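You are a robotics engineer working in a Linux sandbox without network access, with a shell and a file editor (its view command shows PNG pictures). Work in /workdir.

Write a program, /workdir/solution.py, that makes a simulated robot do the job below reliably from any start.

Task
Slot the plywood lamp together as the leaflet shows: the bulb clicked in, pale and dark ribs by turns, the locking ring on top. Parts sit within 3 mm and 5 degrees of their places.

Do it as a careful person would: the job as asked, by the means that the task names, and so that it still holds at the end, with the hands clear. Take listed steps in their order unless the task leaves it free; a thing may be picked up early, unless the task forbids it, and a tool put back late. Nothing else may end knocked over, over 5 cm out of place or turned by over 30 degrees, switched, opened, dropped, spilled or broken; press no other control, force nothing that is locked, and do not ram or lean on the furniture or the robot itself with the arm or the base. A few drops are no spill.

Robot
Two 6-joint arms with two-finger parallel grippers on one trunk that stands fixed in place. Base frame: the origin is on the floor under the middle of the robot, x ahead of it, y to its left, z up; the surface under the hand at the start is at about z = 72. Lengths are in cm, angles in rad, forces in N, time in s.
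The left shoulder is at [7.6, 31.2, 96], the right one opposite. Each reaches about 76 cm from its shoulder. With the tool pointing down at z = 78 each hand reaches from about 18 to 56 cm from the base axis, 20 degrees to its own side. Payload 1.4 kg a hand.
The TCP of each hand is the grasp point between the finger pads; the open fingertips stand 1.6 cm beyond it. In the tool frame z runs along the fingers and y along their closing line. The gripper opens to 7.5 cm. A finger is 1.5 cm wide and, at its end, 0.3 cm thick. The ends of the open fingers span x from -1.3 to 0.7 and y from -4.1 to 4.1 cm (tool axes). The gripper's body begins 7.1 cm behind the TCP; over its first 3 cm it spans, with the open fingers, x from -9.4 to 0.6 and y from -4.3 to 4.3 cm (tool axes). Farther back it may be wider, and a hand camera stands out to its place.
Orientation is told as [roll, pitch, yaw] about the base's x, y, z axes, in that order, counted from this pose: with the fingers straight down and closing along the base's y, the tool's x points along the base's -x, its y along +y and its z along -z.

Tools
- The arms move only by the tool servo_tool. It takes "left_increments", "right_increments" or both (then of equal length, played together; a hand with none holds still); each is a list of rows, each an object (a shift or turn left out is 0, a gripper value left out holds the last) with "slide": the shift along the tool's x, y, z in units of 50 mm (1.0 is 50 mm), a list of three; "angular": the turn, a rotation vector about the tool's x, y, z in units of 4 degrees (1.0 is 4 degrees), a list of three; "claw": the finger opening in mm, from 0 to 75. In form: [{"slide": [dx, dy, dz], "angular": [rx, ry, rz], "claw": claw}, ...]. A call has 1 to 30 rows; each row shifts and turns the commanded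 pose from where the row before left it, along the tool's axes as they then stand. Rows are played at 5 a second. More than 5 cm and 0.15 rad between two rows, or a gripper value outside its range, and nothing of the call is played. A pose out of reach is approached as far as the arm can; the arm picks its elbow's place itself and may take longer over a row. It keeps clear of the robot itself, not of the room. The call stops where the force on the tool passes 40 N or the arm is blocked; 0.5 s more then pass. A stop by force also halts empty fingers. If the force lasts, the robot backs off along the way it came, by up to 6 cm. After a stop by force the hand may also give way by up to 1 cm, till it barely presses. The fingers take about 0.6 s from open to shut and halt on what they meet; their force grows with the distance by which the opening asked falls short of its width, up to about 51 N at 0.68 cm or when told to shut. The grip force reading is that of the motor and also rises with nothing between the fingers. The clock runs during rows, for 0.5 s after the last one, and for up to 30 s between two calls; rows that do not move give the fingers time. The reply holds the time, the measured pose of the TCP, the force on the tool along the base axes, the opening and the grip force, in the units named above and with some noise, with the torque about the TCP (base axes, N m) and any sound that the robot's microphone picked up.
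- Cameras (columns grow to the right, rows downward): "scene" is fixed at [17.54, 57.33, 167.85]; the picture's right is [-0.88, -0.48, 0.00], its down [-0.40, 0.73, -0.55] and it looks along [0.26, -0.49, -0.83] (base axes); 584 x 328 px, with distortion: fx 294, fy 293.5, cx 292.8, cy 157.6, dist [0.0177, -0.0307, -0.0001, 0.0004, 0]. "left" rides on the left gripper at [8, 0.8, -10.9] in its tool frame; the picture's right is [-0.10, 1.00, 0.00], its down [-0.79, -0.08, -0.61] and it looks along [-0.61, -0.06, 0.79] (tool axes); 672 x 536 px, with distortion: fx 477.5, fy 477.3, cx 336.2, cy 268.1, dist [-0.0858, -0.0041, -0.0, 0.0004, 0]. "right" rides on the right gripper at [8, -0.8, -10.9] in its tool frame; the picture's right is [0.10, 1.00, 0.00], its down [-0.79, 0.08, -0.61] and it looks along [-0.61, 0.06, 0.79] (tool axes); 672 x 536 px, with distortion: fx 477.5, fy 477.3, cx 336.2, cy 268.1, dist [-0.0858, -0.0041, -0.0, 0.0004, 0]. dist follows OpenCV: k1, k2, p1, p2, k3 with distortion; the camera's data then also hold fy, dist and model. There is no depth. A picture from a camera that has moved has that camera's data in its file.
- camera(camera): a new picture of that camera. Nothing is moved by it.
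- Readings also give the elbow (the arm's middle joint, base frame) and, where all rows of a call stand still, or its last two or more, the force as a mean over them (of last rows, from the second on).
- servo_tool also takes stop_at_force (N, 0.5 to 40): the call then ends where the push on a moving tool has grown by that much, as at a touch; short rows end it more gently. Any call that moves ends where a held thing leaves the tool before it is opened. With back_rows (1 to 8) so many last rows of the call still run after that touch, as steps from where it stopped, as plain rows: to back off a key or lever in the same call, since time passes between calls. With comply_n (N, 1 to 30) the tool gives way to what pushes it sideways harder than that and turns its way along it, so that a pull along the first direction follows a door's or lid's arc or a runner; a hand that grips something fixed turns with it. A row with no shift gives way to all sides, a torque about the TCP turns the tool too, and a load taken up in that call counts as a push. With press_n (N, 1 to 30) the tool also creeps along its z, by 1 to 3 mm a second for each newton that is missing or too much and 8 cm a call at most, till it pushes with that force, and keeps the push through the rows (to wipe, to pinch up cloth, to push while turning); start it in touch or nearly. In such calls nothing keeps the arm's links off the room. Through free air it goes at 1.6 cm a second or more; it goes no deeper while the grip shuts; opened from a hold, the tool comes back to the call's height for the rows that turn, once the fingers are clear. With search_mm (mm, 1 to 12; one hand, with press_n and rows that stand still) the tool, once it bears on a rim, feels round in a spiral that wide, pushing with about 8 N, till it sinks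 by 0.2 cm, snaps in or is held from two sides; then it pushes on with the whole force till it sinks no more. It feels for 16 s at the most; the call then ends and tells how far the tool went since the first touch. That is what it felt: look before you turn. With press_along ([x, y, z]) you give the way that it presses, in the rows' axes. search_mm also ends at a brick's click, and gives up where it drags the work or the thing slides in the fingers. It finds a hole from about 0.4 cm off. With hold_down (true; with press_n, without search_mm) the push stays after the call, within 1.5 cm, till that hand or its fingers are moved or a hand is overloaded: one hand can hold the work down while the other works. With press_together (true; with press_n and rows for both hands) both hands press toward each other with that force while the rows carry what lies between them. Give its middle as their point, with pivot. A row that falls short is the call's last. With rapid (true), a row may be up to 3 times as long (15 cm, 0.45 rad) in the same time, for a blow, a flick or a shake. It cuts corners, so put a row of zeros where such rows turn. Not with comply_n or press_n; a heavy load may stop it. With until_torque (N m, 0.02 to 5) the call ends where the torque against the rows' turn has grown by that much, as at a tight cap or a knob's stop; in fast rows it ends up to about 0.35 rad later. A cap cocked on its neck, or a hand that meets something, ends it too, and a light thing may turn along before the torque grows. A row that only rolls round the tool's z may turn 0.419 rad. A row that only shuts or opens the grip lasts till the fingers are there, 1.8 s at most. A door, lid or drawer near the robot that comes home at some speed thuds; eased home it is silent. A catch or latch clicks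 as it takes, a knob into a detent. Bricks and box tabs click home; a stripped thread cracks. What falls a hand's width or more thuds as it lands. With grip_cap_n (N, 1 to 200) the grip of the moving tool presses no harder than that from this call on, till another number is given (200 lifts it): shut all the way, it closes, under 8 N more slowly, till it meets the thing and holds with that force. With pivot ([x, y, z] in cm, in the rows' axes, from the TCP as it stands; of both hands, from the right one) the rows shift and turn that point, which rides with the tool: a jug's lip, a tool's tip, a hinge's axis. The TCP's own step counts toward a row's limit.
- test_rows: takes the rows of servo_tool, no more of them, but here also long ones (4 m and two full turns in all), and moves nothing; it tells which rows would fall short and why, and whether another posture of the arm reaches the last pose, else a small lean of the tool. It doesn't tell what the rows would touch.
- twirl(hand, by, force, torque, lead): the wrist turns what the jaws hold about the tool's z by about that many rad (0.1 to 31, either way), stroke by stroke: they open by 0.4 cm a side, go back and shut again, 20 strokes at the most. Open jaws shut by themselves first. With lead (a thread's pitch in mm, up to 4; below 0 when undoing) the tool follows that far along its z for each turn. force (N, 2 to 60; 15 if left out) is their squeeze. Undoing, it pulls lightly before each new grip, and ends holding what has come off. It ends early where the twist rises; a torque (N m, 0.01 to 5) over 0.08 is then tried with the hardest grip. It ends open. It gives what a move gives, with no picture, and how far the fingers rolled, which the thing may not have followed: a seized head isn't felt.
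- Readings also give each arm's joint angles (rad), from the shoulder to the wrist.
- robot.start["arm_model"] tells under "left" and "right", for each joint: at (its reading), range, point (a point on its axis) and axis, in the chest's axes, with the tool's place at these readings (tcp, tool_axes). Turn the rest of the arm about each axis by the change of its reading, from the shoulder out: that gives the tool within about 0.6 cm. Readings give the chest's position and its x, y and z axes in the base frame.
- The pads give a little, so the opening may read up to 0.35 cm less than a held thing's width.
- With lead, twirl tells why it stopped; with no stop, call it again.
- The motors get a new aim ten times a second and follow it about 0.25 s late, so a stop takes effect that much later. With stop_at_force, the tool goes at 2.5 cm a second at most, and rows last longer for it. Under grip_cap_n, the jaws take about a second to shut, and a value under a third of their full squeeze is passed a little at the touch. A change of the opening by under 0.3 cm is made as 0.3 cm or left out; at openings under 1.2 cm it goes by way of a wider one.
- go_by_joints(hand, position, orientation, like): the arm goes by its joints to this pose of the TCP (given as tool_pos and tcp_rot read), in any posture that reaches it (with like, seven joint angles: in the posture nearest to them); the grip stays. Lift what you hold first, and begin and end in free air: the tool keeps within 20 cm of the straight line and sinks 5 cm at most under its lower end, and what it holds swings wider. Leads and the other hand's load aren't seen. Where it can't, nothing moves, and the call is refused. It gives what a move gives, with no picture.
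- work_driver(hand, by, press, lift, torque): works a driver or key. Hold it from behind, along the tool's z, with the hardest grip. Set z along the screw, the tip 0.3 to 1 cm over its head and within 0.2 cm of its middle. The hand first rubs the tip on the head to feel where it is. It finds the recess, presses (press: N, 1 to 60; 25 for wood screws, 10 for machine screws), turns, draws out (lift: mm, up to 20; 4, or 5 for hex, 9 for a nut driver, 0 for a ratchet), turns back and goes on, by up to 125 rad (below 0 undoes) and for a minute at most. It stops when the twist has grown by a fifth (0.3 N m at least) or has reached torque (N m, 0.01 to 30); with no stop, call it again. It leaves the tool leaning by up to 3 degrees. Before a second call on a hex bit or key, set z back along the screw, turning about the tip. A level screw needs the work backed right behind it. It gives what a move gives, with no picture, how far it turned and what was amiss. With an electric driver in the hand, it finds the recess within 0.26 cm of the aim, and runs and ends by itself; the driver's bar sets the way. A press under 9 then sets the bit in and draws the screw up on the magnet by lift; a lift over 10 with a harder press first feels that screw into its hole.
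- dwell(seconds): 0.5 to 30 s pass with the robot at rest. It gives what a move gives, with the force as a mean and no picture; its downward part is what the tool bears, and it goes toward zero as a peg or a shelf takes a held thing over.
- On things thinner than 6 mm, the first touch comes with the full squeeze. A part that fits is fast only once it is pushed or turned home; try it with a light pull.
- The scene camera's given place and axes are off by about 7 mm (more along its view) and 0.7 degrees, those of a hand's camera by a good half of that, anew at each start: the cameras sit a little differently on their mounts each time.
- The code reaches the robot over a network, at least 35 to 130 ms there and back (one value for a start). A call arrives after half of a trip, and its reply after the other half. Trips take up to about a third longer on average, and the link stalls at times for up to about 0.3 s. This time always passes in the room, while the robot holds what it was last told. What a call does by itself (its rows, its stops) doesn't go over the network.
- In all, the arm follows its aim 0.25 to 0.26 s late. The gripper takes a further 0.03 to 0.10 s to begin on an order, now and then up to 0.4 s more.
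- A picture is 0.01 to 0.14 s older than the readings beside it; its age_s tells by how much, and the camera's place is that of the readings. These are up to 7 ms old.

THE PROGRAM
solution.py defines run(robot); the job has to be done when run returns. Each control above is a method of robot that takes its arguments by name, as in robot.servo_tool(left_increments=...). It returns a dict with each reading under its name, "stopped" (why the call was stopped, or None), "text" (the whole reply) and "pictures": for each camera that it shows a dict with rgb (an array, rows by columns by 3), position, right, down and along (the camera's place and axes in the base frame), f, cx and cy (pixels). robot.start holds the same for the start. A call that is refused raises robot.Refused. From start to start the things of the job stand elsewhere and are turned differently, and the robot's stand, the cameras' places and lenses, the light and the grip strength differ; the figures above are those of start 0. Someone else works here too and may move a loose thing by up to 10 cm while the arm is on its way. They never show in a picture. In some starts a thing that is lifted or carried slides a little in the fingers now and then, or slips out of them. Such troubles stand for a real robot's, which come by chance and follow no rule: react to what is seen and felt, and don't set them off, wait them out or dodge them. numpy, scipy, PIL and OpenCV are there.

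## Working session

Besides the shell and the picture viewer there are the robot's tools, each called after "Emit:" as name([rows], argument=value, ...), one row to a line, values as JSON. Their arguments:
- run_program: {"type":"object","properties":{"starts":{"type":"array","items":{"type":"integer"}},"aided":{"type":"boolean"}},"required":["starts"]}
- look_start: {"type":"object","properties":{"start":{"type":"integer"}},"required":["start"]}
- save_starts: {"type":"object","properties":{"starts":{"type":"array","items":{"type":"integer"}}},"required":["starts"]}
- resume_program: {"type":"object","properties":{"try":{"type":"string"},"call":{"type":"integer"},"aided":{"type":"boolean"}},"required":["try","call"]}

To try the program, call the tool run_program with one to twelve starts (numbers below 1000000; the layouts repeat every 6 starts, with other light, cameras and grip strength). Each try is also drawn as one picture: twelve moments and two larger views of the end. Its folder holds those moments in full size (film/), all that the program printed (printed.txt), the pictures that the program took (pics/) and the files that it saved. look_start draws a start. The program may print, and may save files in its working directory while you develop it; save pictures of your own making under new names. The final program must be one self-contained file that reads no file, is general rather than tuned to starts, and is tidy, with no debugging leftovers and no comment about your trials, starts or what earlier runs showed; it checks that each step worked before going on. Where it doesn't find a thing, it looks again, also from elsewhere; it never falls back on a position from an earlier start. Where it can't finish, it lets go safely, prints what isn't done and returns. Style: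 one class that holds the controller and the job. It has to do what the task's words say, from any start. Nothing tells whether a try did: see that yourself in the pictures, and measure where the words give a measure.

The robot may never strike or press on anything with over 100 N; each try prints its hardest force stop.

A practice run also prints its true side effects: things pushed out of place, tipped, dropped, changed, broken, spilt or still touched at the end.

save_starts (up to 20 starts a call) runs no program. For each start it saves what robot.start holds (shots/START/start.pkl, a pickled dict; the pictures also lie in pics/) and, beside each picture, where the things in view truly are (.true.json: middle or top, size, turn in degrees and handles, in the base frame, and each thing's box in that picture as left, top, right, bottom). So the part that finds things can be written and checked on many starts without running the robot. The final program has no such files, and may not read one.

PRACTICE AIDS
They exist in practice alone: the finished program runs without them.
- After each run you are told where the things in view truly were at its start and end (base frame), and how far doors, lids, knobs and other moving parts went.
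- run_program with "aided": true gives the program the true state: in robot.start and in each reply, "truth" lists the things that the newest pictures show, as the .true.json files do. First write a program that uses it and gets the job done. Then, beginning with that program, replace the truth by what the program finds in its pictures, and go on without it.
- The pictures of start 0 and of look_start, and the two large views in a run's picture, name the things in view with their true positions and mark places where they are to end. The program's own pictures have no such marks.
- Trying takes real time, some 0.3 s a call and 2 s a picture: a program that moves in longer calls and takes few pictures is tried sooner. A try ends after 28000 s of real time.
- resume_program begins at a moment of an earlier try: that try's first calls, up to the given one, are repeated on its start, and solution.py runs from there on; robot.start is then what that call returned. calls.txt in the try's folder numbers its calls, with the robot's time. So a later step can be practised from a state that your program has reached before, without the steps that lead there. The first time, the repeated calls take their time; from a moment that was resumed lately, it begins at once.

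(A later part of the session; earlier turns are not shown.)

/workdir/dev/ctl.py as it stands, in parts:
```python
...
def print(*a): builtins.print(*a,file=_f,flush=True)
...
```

Emit:
run_program(starts=[61,62,63,64,65,66,67,68,69,70,71,72])

```text
start 61: the program ran to its end; ended at 1149 s after 814 calls; force stops 0; side effects: none; picture: runs/036_start61/film.png
truly, at the start (base frame, cm): lamp foot middle [42.8, -1.0, 73.2], turned -86.0 degrees; diffuser tube middle [62.9, -3.8, 80.0], turned -103.0 degrees; notched wheel middle [34.6, -29.9, 73.7], turned -59.0 degrees; pale rib middle [53.6, 30.5, 81.9], turned -156.0 degrees; pale rib middle [55.1, 27.2, 81.9], turned -156.0 degrees; pale rib middle [56.6, 23.9, 81.9], turned -156.0 degrees; pale rib middle [58.1, 20.6, 81.9], turned -156.0 degrees; pale rib middle [59.6, 17.4, 81.9], turned -156.0 degrees; pale rib middle [61.0, 14.1, 81.9], turned -156.0 degrees; dark rib middle [51.0, -25.6, 81.9], turned -179.0 degrees; dark rib middle [51.1, -29.2, 81.9], turned -179.0 degrees; dark rib middle [51.2, -32.8, 81.9], turned -179.0 degrees; dark rib middle [51.3, -36.4, 81.9], turned -179.0 degrees; dark rib middle [51.3, -40.0, 81.9], turned -179.0 degrees; dark rib middle [51.4, -43.6, 81.9], turned -179.0 degrees; locking ring middle [37.2, 22.1, 73.3], turned -102.0 degrees
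truly, at the end (base frame, cm): lamp foot middle [44.1, -1.5, 73.2], turned -87.0 degrees; diffuser tube middle [44.0, -1.5, 81.0], turned -104.0 degrees; notched wheel middle [44.0, -1.5, 89.9], turned -29.0 degrees; pale rib middle [43.7, 6.2, 82.5], turned 92.0 degrees; pale rib middle [50.6, 2.6, 82.5], turned 32.0 degrees; pale rib middle [50.9, -5.1, 82.5], turned -28.0 degrees; pale rib middle [44.3, -9.2, 82.5], turned -87.0 degrees; pale rib middle [37.5, -5.6, 82.5], turned -148.0 degrees; pale rib middle [37.2, 2.1, 82.5], turned 152.0 degrees; dark rib middle [36.3, -1.8, 82.5], turned -178.0 degrees; dark rib middle [39.9, 5.0, 82.5], turned 122.0 degrees; dark rib middle [47.6, 5.3, 82.5], turned 62.0 degrees; dark rib middle [51.8, -1.2, 82.5], turned 2.0 degrees; dark rib middle [48.2, -8.1, 82.5], turned -58.0 degrees; dark rib middle [40.5, -8.4, 82.5], turned -117.0 degrees; locking ring middle [44.1, -1.6, 90.5], turned -66.0 degrees
The lamp is built.

start 62: the program ran to its end; ended at 1127 s after 811 calls; force stops 0; side effects: none; picture: runs/036_start62/film.png
truly, at the start (base frame, cm): lamp foot middle [43.5, -2.8, 73.2], turned -83.0 degrees; diffuser tube middle [58.9, -13.8, 80.0], turned -105.0 degrees; notched wheel middle [37.0, -30.2, 73.7], turned -76.0 degrees; pale rib middle [52.9, 31.2, 81.9], turned -161.0 degrees; pale rib middle [54.1, 27.8, 81.9], turned -161.0 degrees; pale rib middle [55.3, 24.4, 81.9], turned -161.0 degrees; pale rib middle [56.5, 20.9, 81.9], turned -161.0 degrees; pale rib middle [57.6, 17.5, 81.9], turned -161.0 degrees; pale rib middle [58.8, 14.1, 81.9], turned -161.0 degrees; dark rib middle [50.6, -27.1, 81.9], turned -162.0 degrees; dark rib middle [51.7, -30.5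, 81.9], turned -162.0 degrees; dark rib middle [52.8, -33.9, 81.9], turned -162.0 degrees; dark rib middle [53.9, -37.3, 81.9], turned -162.0 degrees; dark rib middle [55.0, -40.8, 81.9], turned -162.0 degrees; dark rib middle [56.1, -44.2, 81.9], turned -162.0 degrees; locking ring middle [37.5, 23.8, 73.3], turned -94.0 degrees
truly, at the end (base frame, cm): lamp foot middle [44.7, -3.6, 73.2], turned -85.0 degrees; diffuser tube middle [44.7, -3.6, 81.0], turned -103.0 degrees; notched wheel middle [44.7, -3.6, 89.9], turned -55.0 degrees; pale rib middle [44.0, 4.1, 82.4], turned 95.0 degrees; pale rib middle [51.0, 0.9, 82.4], turned 35.0 degrees; pale rib middle [51.7, -6.8, 82.5], turned -24.0 degrees; pale rib middle [45.4, -11.3, 82.4], turned -85.0 degrees; pale rib middle [38.4, -8.0, 82.5], turned -145.0 degrees; pale rib middle [37.7, -0.3, 82.4], turned 155.0 degrees; dark rib middle [37.0, -4.3, 82.4], turned -175.0 degrees; dark rib middle [40.2, 2.7, 82.4], turned 125.0 degrees; dark rib middle [48.0, 3.4, 82.5], turned 65.0 degrees; dark rib middle [52.4, -2.9, 82.5], turned 6.0 degrees; dark rib middle [49.2, -9.9, 82.4], turned -54.0 degrees; dark rib middle [41.5, -10.6, 82.4], turned -114.0 degrees; locking ring middle [44.7, -3.5, 90.5], turned -27.0 degrees
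The lamp is built.

start 63: the program ran to its end; ended at 1122 s after 784 calls; force stops 0; side effects: none; picture: runs/036_start63/film.png
truly, at the start (base frame, cm): lamp foot middle [39.6, -4.5, 73.2], turned -92.0 degrees; diffuser tube middle [56.6, -9.0, 80.0], turned -60.0 degrees; notched wheel middle [37.9, -30.1, 73.7], turned -91.0 degrees; pale rib middle [53.7, 33.8, 81.9], turned 175.0 degrees; pale rib middle [53.5, 30.3, 81.9], turned 175.0 degrees; pale rib middle [53.2, 26.7, 81.9], turned 175.0 degrees; pale rib middle [52.9, 23.1, 81.9], turned 175.0 degrees; pale rib middle [52.6, 19.5, 81.9], turned 175.0 degrees; pale rib middle [52.3, 15.9, 81.9], turned 175.0 degrees; dark rib middle [49.7, -20.3, 81.9], turned -175.0 degrees; dark rib middle [50.0, -23.9, 81.9], turned -175.0 degrees; dark rib middle [50.3, -27.5, 81.9], turned -175.0 degrees; dark rib middle [50.7, -31.1, 81.9], turned -175.0 degrees; dark rib middle [51.0, -34.7, 81.9], turned -175.0 degrees; dark rib middle [51.4, -38.2, 81.9], turned -175.0 degrees; locking ring middle [38.2, 24.6, 73.3], turned -91.0 degrees
truly, at the end (base frame, cm): lamp foot middle [41.1, -5.1, 73.2], turned -93.0 degrees; diffuser tube middle [41.1, -5.1, 81.0], turned -34.0 degrees; notched wheel middle [41.1, -5.1, 89.9], turned -63.0 degrees; pale rib middle [41.6, 2.6, 82.4], turned 86.0 degrees; pale rib middle [48.0, -1.7, 82.4], turned 26.0 degrees; pale rib middle [47.5, -9.4, 82.4], turned -34.0 degrees; pale rib middle [40.7, -12.8, 82.4], turned -93.0 degrees; pale rib middle [34.2, -8.6, 82.4], turned -154.0 degrees; pale rib middle [34.7, -0.9, 82.4], turned 146.0 degrees; dark rib middle [33.4, -4.6, 82.5], turned 176.0 degrees; dark rib middle [37.7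, 1.8, 82.4], turned 116.0 degrees; dark rib middle [45.4, 1.4, 82.4], turned 56.0 degrees; dark rib middle [48.8, -5.6, 82.4], turned -4.0 degrees; dark rib middle [44.6, -12.0, 82.4], turned -63.0 degrees; dark rib middle [36.9, -11.6, 82.4], turned -124.0 degrees; locking ring middle [41.2, -5.1, 90.5], turned -58.0 degrees
The lamp is built.

start 64: the program ran to its end; ended at 1179 s after 809 calls; force stops 0; side effects: none; picture: runs/036_start64/film.png
truly, at the start (base frame, cm): lamp foot middle [43.3, -3.1, 73.2], turned -104.0 degrees; diffuser tube middle [61.4, -14.8, 80.0], turned -124.0 degrees; notched wheel middle [35.2, -29.4, 73.7], turned -87.0 degrees; pale rib middle [52.7, 33.1, 81.9], turned -171.0 degrees; pale rib middle [53.3, 29.6, 81.9], turned -171.0 degrees; pale rib middle [53.8, 26.0, 81.9], turned -171.0 degrees; pale rib middle [54.4, 22.5, 81.9], turned -171.0 degrees; pale rib middle [55.0, 18.9, 81.9], turned -171.0 degrees; pale rib middle [55.6, 15.4, 81.9], turned -171.0 degrees; dark rib middle [50.1, -24.8, 81.9], turned -177.0 degrees; dark rib middle [50.3, -28.4, 81.9], turned -177.0 degrees; dark rib middle [50.5, -32.0, 81.9], turned -177.0 degrees; dark rib middle [50.6, -35.6, 81.9], turned -177.0 degrees; dark rib middle [50.8, -39.1, 81.9], turned -177.0 degrees; dark rib middle [51.0, -42.7, 81.9], turned -177.0 degrees; locking ring middle [35.8, 20.5, 73.3], turned -83.0 degrees
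truly, at the end (base frame, cm): lamp foot middle [44.5, -3.2, 73.2], turned -105.0 degrees; diffuser tube middle [44.4, -3.2, 81.0], turned -81.0 degrees; pale rib middle [46.5, 4.2, 82.4], turned 74.0 degrees; pale rib middle [51.9, -1.3, 82.5], turned 15.0 degrees; pale rib middle [49.8, -8.8, 82.5], turned -45.0 degrees; pale rib middle [42.4, -10.7, 82.5], turned -105.0 degrees; pale rib middle [37.0, -5.2, 82.5], turned -166.0 degrees; pale rib middle [39.0, 2.3, 82.4], turned 134.0 degrees; dark rib middle [37.0, -1.2, 82.4], turned 164.0 degrees; dark rib middle [42.5, 4.3, 82.4], turned 104.0 degrees; dark rib middle [50.0, 2.1, 82.5], turned 44.0 degrees; dark rib middle [51.9, -5.3, 82.5], turned -15.0 degrees; dark rib middle [46.4, -10.7, 82.5], turned -75.0 degrees; dark rib middle [39.0, -8.7, 82.5], turned -135.0 degrees; locking ring middle [44.5, -3.2, 90.5], turned -37.0 degrees; rib block middle [50.3, -33.5, 72.9], turned -87.0 degrees
The lamp is built.

start 65: the program ran to its end; ended at 1053 s after 765 calls; force stops 0; side effects: none; picture: runs/036_start65/film.png
truly, at the start (base frame, cm): lamp foot middle [41.2, -2.1, 73.2], turned -101.0 degrees; diffuser tube middle [59.6, -2.8, 80.0], turned -73.0 degrees; notched wheel middle [38.5, -34.1, 73.7], turned -84.0 degrees; pale rib middle [54.3, 34.9, 81.9], turned -179.0 degrees; pale rib middle [54.4, 31.3, 81.9], turned -179.0 degrees; pale rib middle [54.5, 27.7, 81.9], turned -179.0 degrees; pale rib middle [54.6, 24.1, 81.9], turned -179.0 degrees; pale rib middle [54.7, 20.5, 81.9], turned -179.0 degrees; pale rib middle [54.8, 16.9, 81.9], turned -179.0 degrees; dark rib middle [50.0, -24.3, 81.9], turned -180.0 degrees; dark rib middle [50.1, -27.9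, 81.9], turned -180.0 degrees; dark rib middle [50.1, -31.5, 81.9], turned -180.0 degrees; dark rib middle [50.1, -35.1, 81.9], turned -180.0 degrees; dark rib middle [50.1, -38.7, 81.9], turned -180.0 degrees; dark rib middle [50.2, -42.3, 81.9], turned -180.0 degrees; locking ring middle [39.9, 22.3, 73.3], turned -78.0 degrees
truly, at the end (base frame, cm): lamp foot middle [43.4, -2.8, 73.2], turned -104.0 degrees; notched wheel middle [43.3, -2.8, 89.9], turned -45.0 degrees; pale rib middle [45.3, 4.7, 82.4], turned 75.0 degrees; pale rib middle [50.8, -0.7, 82.4], turned 16.0 degrees; pale rib middle [48.8, -8.2, 82.4], turned -44.0 degrees; pale rib middle [41.4, -10.2, 82.5], turned -104.0 degrees; pale rib middle [35.9, -4.8, 82.4], turned -165.0 degrees; pale rib middle [37.8, 2.7, 82.4], turned 136.0 degrees; dark rib middle [35.9, -0.9, 82.4], turned 166.0 degrees; dark rib middle [41.3, 4.7, 82.4], turned 105.0 degrees; dark rib middle [48.8, 2.7, 82.5], turned 45.0 degrees; dark rib middle [50.8, -4.7, 82.4], turned -14.0 degrees; dark rib middle [45.4, -10.2, 82.5], turned -74.0 degrees; dark rib middle [37.9, -8.3, 82.4], turned -134.0 degrees; locking ring middle [43.3, -2.7, 90.5], turned -43.0 degrees; rib block middle [50.0, -33.1, 72.9], turned -88.0 degrees
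The lamp is built.

start 66: the program ran to its end; ended at 1154 s after 827 calls; force stops 0; side effects: none; picture: runs/036_start66/film.png
truly, at the start (base frame, cm): lamp foot middle [43.8, -4.6, 73.2], turned -92.0 degrees; diffuser tube middle [62.9, -6.5, 80.0], turned -101.0 degrees; notched wheel middle [36.1, -30.0, 73.7], turned -76.0 degrees; pale rib middle [56.8, 34.2, 81.9], turned 167.0 degrees; pale rib middle [56.0, 30.7, 81.9], turned 167.0 degrees; pale rib middle [55.1, 27.2, 81.9], turned 167.0 degrees; pale rib middle [54.3, 23.7, 81.9], turned 167.0 degrees; pale rib middle [53.5, 20.2, 81.9], turned 167.0 degrees; pale rib middle [52.7, 16.7, 81.9], turned 167.0 degrees; dark rib middle [51.6, -22.4, 81.9], turned -172.0 degrees; dark rib middle [52.1, -25.9, 81.9], turned -172.0 degrees; dark rib middle [52.7, -29.5, 81.9], turned -172.0 degrees; dark rib middle [53.2, -33.1, 81.9], turned -172.0 degrees; dark rib middle [53.7, -36.6, 81.9], turned -172.0 degrees; dark rib middle [54.2, -40.2, 81.9], turned -172.0 degrees; locking ring middle [34.5, 20.8, 73.3], turned -83.0 degrees
truly, at the end (base frame, cm): lamp foot middle [45.0, -5.8, 73.2], turned -97.0 degrees; diffuser tube middle [45.0, -5.8, 81.0], turned -107.0 degrees; notched wheel middle [45.0, -5.8, 89.9], turned -37.0 degrees; pale rib middle [45.9, 1.9, 82.4], turned 83.0 degrees; pale rib middle [52.1, -2.8, 82.4], turned 23.0 degrees; pale rib middle [51.2, -10.4, 82.4], turned -37.0 degrees; pale rib middle [44.1, -13.4, 82.5], turned -97.0 degrees; pale rib middle [37.9, -8.8, 82.4], turned -157.0 degrees; pale rib middle [38.8, -1.2, 82.4], turned 143.0 degrees; dark rib middle [37.4, -4.9, 82.4], turned 173.0 degrees; dark rib middle [42.0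, 1.3, 82.4], turned 113.0 degrees; dark rib middle [49.7, 0.4, 82.5], turned 53.0 degrees; dark rib middle [52.7, -6.7, 82.4], turned -7.0 degrees; dark rib middle [48.0, -12.9, 82.4], turned -67.0 degrees; dark rib middle [40.4, -12.0, 82.5], turned -126.0 degrees; locking ring middle [45.0, -5.7, 90.5], turned -28.0 degrees
The lamp is built.

start 67: the program ran to its end; ended at 1059 s after 768 calls; force stops 0; side effects: none; picture: runs/036_start67/film.png
truly, at the start (base frame, cm): lamp foot middle [42.8, -1.0, 73.2], turned -86.0 degrees; diffuser tube middle [62.9, -3.8, 80.0], turned -103.0 degrees; notched wheel middle [34.6, -29.9, 73.7], turned -59.0 degrees; pale rib middle [53.6, 30.5, 81.9], turned -156.0 degrees; pale rib middle [55.1, 27.2, 81.9], turned -156.0 degrees; pale rib middle [56.6, 23.9, 81.9], turned -156.0 degrees; pale rib middle [58.1, 20.6, 81.9], turned -156.0 degrees; pale rib middle [59.6, 17.4, 81.9], turned -156.0 degrees; pale rib middle [61.0, 14.1, 81.9], turned -156.0 degrees; dark rib middle [51.0, -25.6, 81.9], turned -179.0 degrees; dark rib middle [51.1, -29.2, 81.9], turned -179.0 degrees; dark rib middle [51.2, -32.8, 81.9], turned -179.0 degrees; dark rib middle [51.3, -36.4, 81.9], turned -179.0 degrees; dark rib middle [51.3, -40.0, 81.9], turned -179.0 degrees; dark rib middle [51.4, -43.6, 81.9], turned -179.0 degrees; locking ring middle [37.2, 22.1, 73.3], turned -102.0 degrees
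truly, at the end (base frame, cm): lamp foot middle [44.7, -2.1, 73.2], turned -90.0 degrees; diffuser tube middle [44.6, -2.1, 81.0], turned -107.0 degrees; notched wheel middle [44.6, -2.1, 89.9], turned -33.0 degrees; pale rib middle [44.8, 5.6, 82.5], turned 90.0 degrees; pale rib middle [51.4, 1.6, 82.5], turned 30.0 degrees; pale rib middle [51.3, -6.1, 82.5], turned -30.0 degrees; pale rib middle [44.5, -9.9, 82.5], turned -90.0 degrees; pale rib middle [37.9, -5.9, 82.5], turned -150.0 degrees; pale rib middle [38.0, 1.8, 82.5], turned 150.0 degrees; dark rib middle [36.9, -2.0, 82.5], turned 180.0 degrees; dark rib middle [40.9, 4.6, 82.5], turned 120.0 degrees; dark rib middle [48.6, 4.5, 82.5], turned 60.0 degrees; dark rib middle [52.4, -2.3, 82.5], turned 0.0 degrees; dark rib middle [48.4, -8.9, 82.5], turned -60.0 degrees; dark rib middle [40.7, -8.8, 82.5], turned -120.0 degrees; locking ring middle [44.7, -2.0, 90.5], turned -36.0 degrees
The lamp is built.

start 68: the program ran to its end; ended at 1048 s after 761 calls; force stops 0; side effects: none; picture: runs/036_start68/film.png
truly, at the start (base frame, cm): lamp foot middle [43.5, -2.8, 73.2], turned -83.0 degrees; diffuser tube middle [58.9, -13.8, 80.0], turned -105.0 degrees; notched wheel middle [37.0, -30.2, 73.7], turned -76.0 degrees; pale rib middle [52.9, 31.2, 81.9], turned -161.0 degrees; pale rib middle [54.1, 27.8, 81.9], turned -161.0 degrees; pale rib middle [55.3, 24.4, 81.9], turned -161.0 degrees; pale rib middle [56.5, 20.9, 81.9], turned -161.0 degrees; pale rib middle [57.6, 17.5, 81.9], turned -161.0 degrees; pale rib middle [58.8, 14.1, 81.9], turned -161.0 degrees; dark rib middle [50.6, -27.1, 81.9], turned -162.0 degrees; dark rib middle [51.7, -30.5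, 81.9], turned -162.0 degrees; dark rib middle [52.8, -33.9, 81.9], turned -162.0 degrees; dark rib middle [53.9, -37.3, 81.9], turned -162.0 degrees; dark rib middle [55.0, -40.8, 81.9], turned -162.0 degrees; dark rib middle [56.1, -44.2, 81.9], turned -162.0 degrees; locking ring middle [37.5, 23.8, 73.3], turned -94.0 degrees
truly, at the end (base frame, cm): lamp foot middle [44.3, -3.4, 73.2], turned -85.0 degrees; diffuser tube middle [44.3, -3.4, 81.0], turned -102.0 degrees; notched wheel middle [44.3, -3.4, 89.9], turned -57.0 degrees; pale rib middle [43.8, 4.3, 82.5], turned 94.0 degrees; pale rib middle [50.7, 0.9, 82.5], turned 34.0 degrees; pale rib middle [51.2, -6.8, 82.5], turned -26.0 degrees; pale rib middle [44.8, -11.1, 82.5], turned -86.0 degrees; pale rib middle [37.9, -7.7, 82.5], turned -146.0 degrees; pale rib middle [37.4, 0.0, 82.5], turned 154.0 degrees; dark rib middle [36.6, -3.9, 82.5], turned -176.0 degrees; dark rib middle [40.0, 3.0, 82.5], turned 124.0 degrees; dark rib middle [47.7, 3.5, 82.5], turned 64.0 degrees; dark rib middle [52.0, -2.9, 82.5], turned 4.0 degrees; dark rib middle [48.6, -9.8, 82.5], turned -56.0 degrees; dark rib middle [40.9, -10.4, 82.5], turned -115.0 degrees; locking ring middle [44.3, -3.4, 90.5], turned -28.0 degrees
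The lamp is built.

start 69: the program ran to its end; ended at 1113 s after 820 calls; force stops 0; side effects: none; picture: runs/036_start69/film.png
truly, at the start (base frame, cm): lamp foot middle [39.6, -4.5, 73.2], turned -92.0 degrees; diffuser tube middle [56.6, -9.0, 80.0], turned -60.0 degrees; notched wheel middle [37.9, -30.1, 73.7], turned -91.0 degrees; pale rib middle [53.7, 33.8, 81.9], turned 175.0 degrees; pale rib middle [53.5, 30.3, 81.9], turned 175.0 degrees; pale rib middle [53.2, 26.7, 81.9], turned 175.0 degrees; pale rib middle [52.9, 23.1, 81.9], turned 175.0 degrees; pale rib middle [52.6, 19.5, 81.9], turned 175.0 degrees; pale rib middle [52.3, 15.9, 81.9], turned 175.0 degrees; dark rib middle [49.7, -20.3, 81.9], turned -175.0 degrees; dark rib middle [50.0, -23.9, 81.9], turned -175.0 degrees; dark rib middle [50.3, -27.5, 81.9], turned -175.0 degrees; dark rib middle [50.7, -31.1, 81.9], turned -175.0 degrees; dark rib middle [51.0, -34.7, 81.9], turned -175.0 degrees; dark rib middle [51.4, -38.2, 81.9], turned -175.0 degrees; locking ring middle [38.2, 24.6, 73.3], turned -91.0 degrees
truly, at the end (base frame, cm): lamp foot middle [41.3, -5.3, 73.2], turned -93.0 degrees; notched wheel middle [41.3, -5.4, 89.9], turned -66.0 degrees; pale rib middle [41.8, 2.4, 82.5], turned 87.0 degrees; pale rib middle [48.2, -1.9, 82.5], turned 27.0 degrees; pale rib middle [47.7, -9.6, 82.5], turned -33.0 degrees; pale rib middle [40.7, -13.0, 82.5], turned -93.0 degrees; pale rib middle [34.3, -8.7, 82.5], turned -153.0 degrees; pale rib middle [34.9, -1.0, 82.5], turned 147.0 degrees; dark rib middle [33.6, -4.8, 82.5], turned 177.0 degrees; dark rib middle [37.9, 1.6, 82.5], turned 117.0 degrees; dark rib middle [45.6, 1.1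, 82.5], turned 57.0 degrees; dark rib middle [49.0, -5.9, 82.5], turned -3.0 degrees; dark rib middle [44.6, -12.3, 82.5], turned -63.0 degrees; dark rib middle [37.0, -11.7, 82.5], turned -123.0 degrees; locking ring middle [41.3, -5.2, 90.5], turned -31.0 degrees; ring rest middle [38.1, 24.6, 72.5], turned -91.0 degrees
The lamp is built.

start 70: the program ran to its end; ended at 1096 s after 796 calls; force stops 0; side effects: none; picture: runs/036_start70/film.png
truly, at the start (base frame, cm): lamp foot middle [43.3, -3.1, 73.2], turned -104.0 degrees; diffuser tube middle [61.4, -14.8, 80.0], turned -124.0 degrees; notched wheel middle [35.2, -29.4, 73.7], turned -87.0 degrees; pale rib middle [52.7, 33.1, 81.9], turned -171.0 degrees; pale rib middle [53.3, 29.6, 81.9], turned -171.0 degrees; pale rib middle [53.8, 26.0, 81.9], turned -171.0 degrees; pale rib middle [54.4, 22.5, 81.9], turned -171.0 degrees; pale rib middle [55.0, 18.9, 81.9], turned -171.0 degrees; pale rib middle [55.6, 15.4, 81.9], turned -171.0 degrees; dark rib middle [50.1, -24.8, 81.9], turned -177.0 degrees; dark rib middle [50.3, -28.4, 81.9], turned -177.0 degrees; dark rib middle [50.5, -32.0, 81.9], turned -177.0 degrees; dark rib middle [50.6, -35.6, 81.9], turned -177.0 degrees; dark rib middle [50.8, -39.1, 81.9], turned -177.0 degrees; dark rib middle [51.0, -42.7, 81.9], turned -177.0 degrees; locking ring middle [35.8, 20.5, 73.3], turned -83.0 degrees
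truly, at the end (base frame, cm): lamp foot middle [44.5, -3.9, 73.2], turned -106.0 degrees; diffuser tube middle [44.5, -3.9, 81.0], turned -81.0 degrees; notched wheel middle [44.5, -3.9, 89.9], turned -48.0 degrees; pale rib middle [46.7, 3.5, 82.5], turned 73.0 degrees; pale rib middle [52.0, -2.2, 82.5], turned 13.0 degrees; pale rib middle [49.7, -9.6, 82.5], turned -47.0 degrees; pale rib middle [42.2, -11.3, 82.5], turned -107.0 degrees; pale rib middle [37.0, -5.6, 82.5], turned -167.0 degrees; pale rib middle [39.2, 1.7, 82.5], turned 133.0 degrees; dark rib middle [37.1, -1.6, 82.5], turned 163.0 degrees; dark rib middle [42.8, 3.6, 82.5], turned 103.0 degrees; dark rib middle [50.2, 1.3, 82.5], turned 43.0 degrees; dark rib middle [51.9, -6.2, 82.5], turned -17.0 degrees; dark rib middle [46.2, -11.4, 82.5], turned -77.0 degrees; dark rib middle [38.8, -9.2, 82.5], turned -136.0 degrees; locking ring middle [44.5, -3.9, 90.5], turned -38.0 degrees
The lamp is built.

start 71: the program ran to its end; ended at 1183 s after 814 calls; force stops 0; side effects: none; picture: runs/036_start71/film.png
truly, at the start (base frame, cm): lamp foot middle [41.2, -2.1, 73.2], turned -101.0 degrees; diffuser tube middle [59.6, -2.8, 80.0], turned -73.0 degrees; notched wheel middle [38.5, -34.1, 73.7], turned -84.0 degrees; pale rib middle [54.3, 34.9, 81.9], turned -179.0 degrees; pale rib middle [54.4, 31.3, 81.9], turned -179.0 degrees; pale rib middle [54.5, 27.7, 81.9], turned -179.0 degrees; pale rib middle [54.6, 24.1, 81.9], turned -179.0 degrees; pale rib middle [54.7, 20.5, 81.9], turned -179.0 degrees; pale rib middle [54.8, 16.9, 81.9], turned -179.0 degrees; dark rib middle [50.0, -24.3, 81.9], turned -180.0 degrees; dark rib middle [50.0, -27.9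, 81.9], turned -180.0 degrees; dark rib middle [50.1, -31.5, 81.9], turned -180.0 degrees; dark rib middle [50.1, -35.1, 81.9], turned -180.0 degrees; dark rib middle [50.1, -38.7, 81.9], turned -180.0 degrees; dark rib middle [50.1, -42.3, 81.9], turned -180.0 degrees; locking ring middle [39.9, 22.3, 73.3], turned -78.0 degrees
truly, at the end (base frame, cm): lamp foot middle [43.0, -2.7, 73.2], turned -103.0 degrees; notched wheel middle [43.0, -2.7, 89.9], turned -44.0 degrees; pale rib middle [44.7, 4.9, 82.5], turned 77.0 degrees; pale rib middle [50.3, -0.4, 82.4], turned 17.0 degrees; pale rib middle [48.6, -7.9, 82.4], turned -43.0 degrees; pale rib middle [41.2, -10.2, 82.5], turned -103.0 degrees; pale rib middle [35.6, -4.9, 82.4], turned -163.0 degrees; pale rib middle [37.3, 2.6, 82.4], turned 137.0 degrees; dark rib middle [35.4, -0.9, 82.4], turned 167.0 degrees; dark rib middle [40.7, 4.8, 82.4], turned 107.0 degrees; dark rib middle [48.2, 3.0, 82.4], turned 47.0 degrees; dark rib middle [50.5, -4.4, 82.4], turned -13.0 degrees; dark rib middle [45.2, -10.1, 82.4], turned -72.0 degrees; dark rib middle [37.7, -8.3, 82.4], turned -133.0 degrees; locking ring middle [42.9, -2.6, 90.5], turned -41.0 degrees; rib block middle [49.8, -33.2, 72.9], turned -89.0 degrees
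The lamp is built.

start 72: the program ran to its end; ended at 1228 s after 844 calls; force stops 0; side effects: none; picture: runs/036_start72/film.png
truly, at the start (base frame, cm): lamp foot middle [43.8, -4.6, 73.2], turned -92.0 degrees; diffuser tube middle [62.9, -6.5, 80.0], turned -101.0 degrees; notched wheel middle [36.1, -30.0, 73.7], turned -76.0 degrees; pale rib middle [56.8, 34.2, 81.9], turned 167.0 degrees; pale rib middle [56.0, 30.7, 81.9], turned 167.0 degrees; pale rib middle [55.1, 27.2, 81.9], turned 167.0 degrees; pale rib middle [54.3, 23.7, 81.9], turned 167.0 degrees; pale rib middle [53.5, 20.2, 81.9], turned 167.0 degrees; pale rib middle [52.7, 16.7, 81.9], turned 167.0 degrees; dark rib middle [51.6, -22.4, 81.9], turned -172.0 degrees; dark rib middle [52.1, -25.9, 81.9], turned -172.0 degrees; dark rib middle [52.7, -29.5, 81.9], turned -172.0 degrees; dark rib middle [53.2, -33.1, 81.9], turned -172.0 degrees; dark rib middle [53.7, -36.6, 81.9], turned -172.0 degrees; dark rib middle [54.2, -40.2, 81.9], turned -172.0 degrees; locking ring middle [34.5, 20.8, 73.3], turned -83.0 degrees
truly, at the end (base frame, cm): lamp foot middle [45.2, -5.7, 73.2], turned -95.0 degrees; diffuser tube middle [45.2, -5.7, 81.0], turned -105.0 degrees; pale rib middle [45.9, 2.0, 82.5], turned 85.0 degrees; pale rib middle [51.5, -10.2, 82.5], turned -35.0 degrees; pale rib middle [44.5, -13.4, 82.5], turned -95.0 degrees; pale rib middle [38.9, -1.2, 82.4], turned 145.0 degrees; dark rib middle [42.0, 1.3, 82.5], turned 115.0 degrees; dark rib middle [49.7, 0.6, 82.5], turned 55.0 degrees; dark rib middle [52.9, -6.5, 82.5], turned -5.0 degrees; dark rib middle [48.4, -12.7, 82.5], turned -65.0 degrees; dark rib middle [40.7, -12.0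, 82.5], turned -125.0 degrees; locking ring middle [45.1, -5.7, 90.5], turned -25.0 degrees; ring rest middle [34.5, 20.8, 72.5], turned -83.0 degrees; rib block middle [53.0, -31.1, 72.9], turned -81.0 degrees; rib block middle [54.5, 25.1, 72.9], turned -103.0 degrees
The lamp is built.
```

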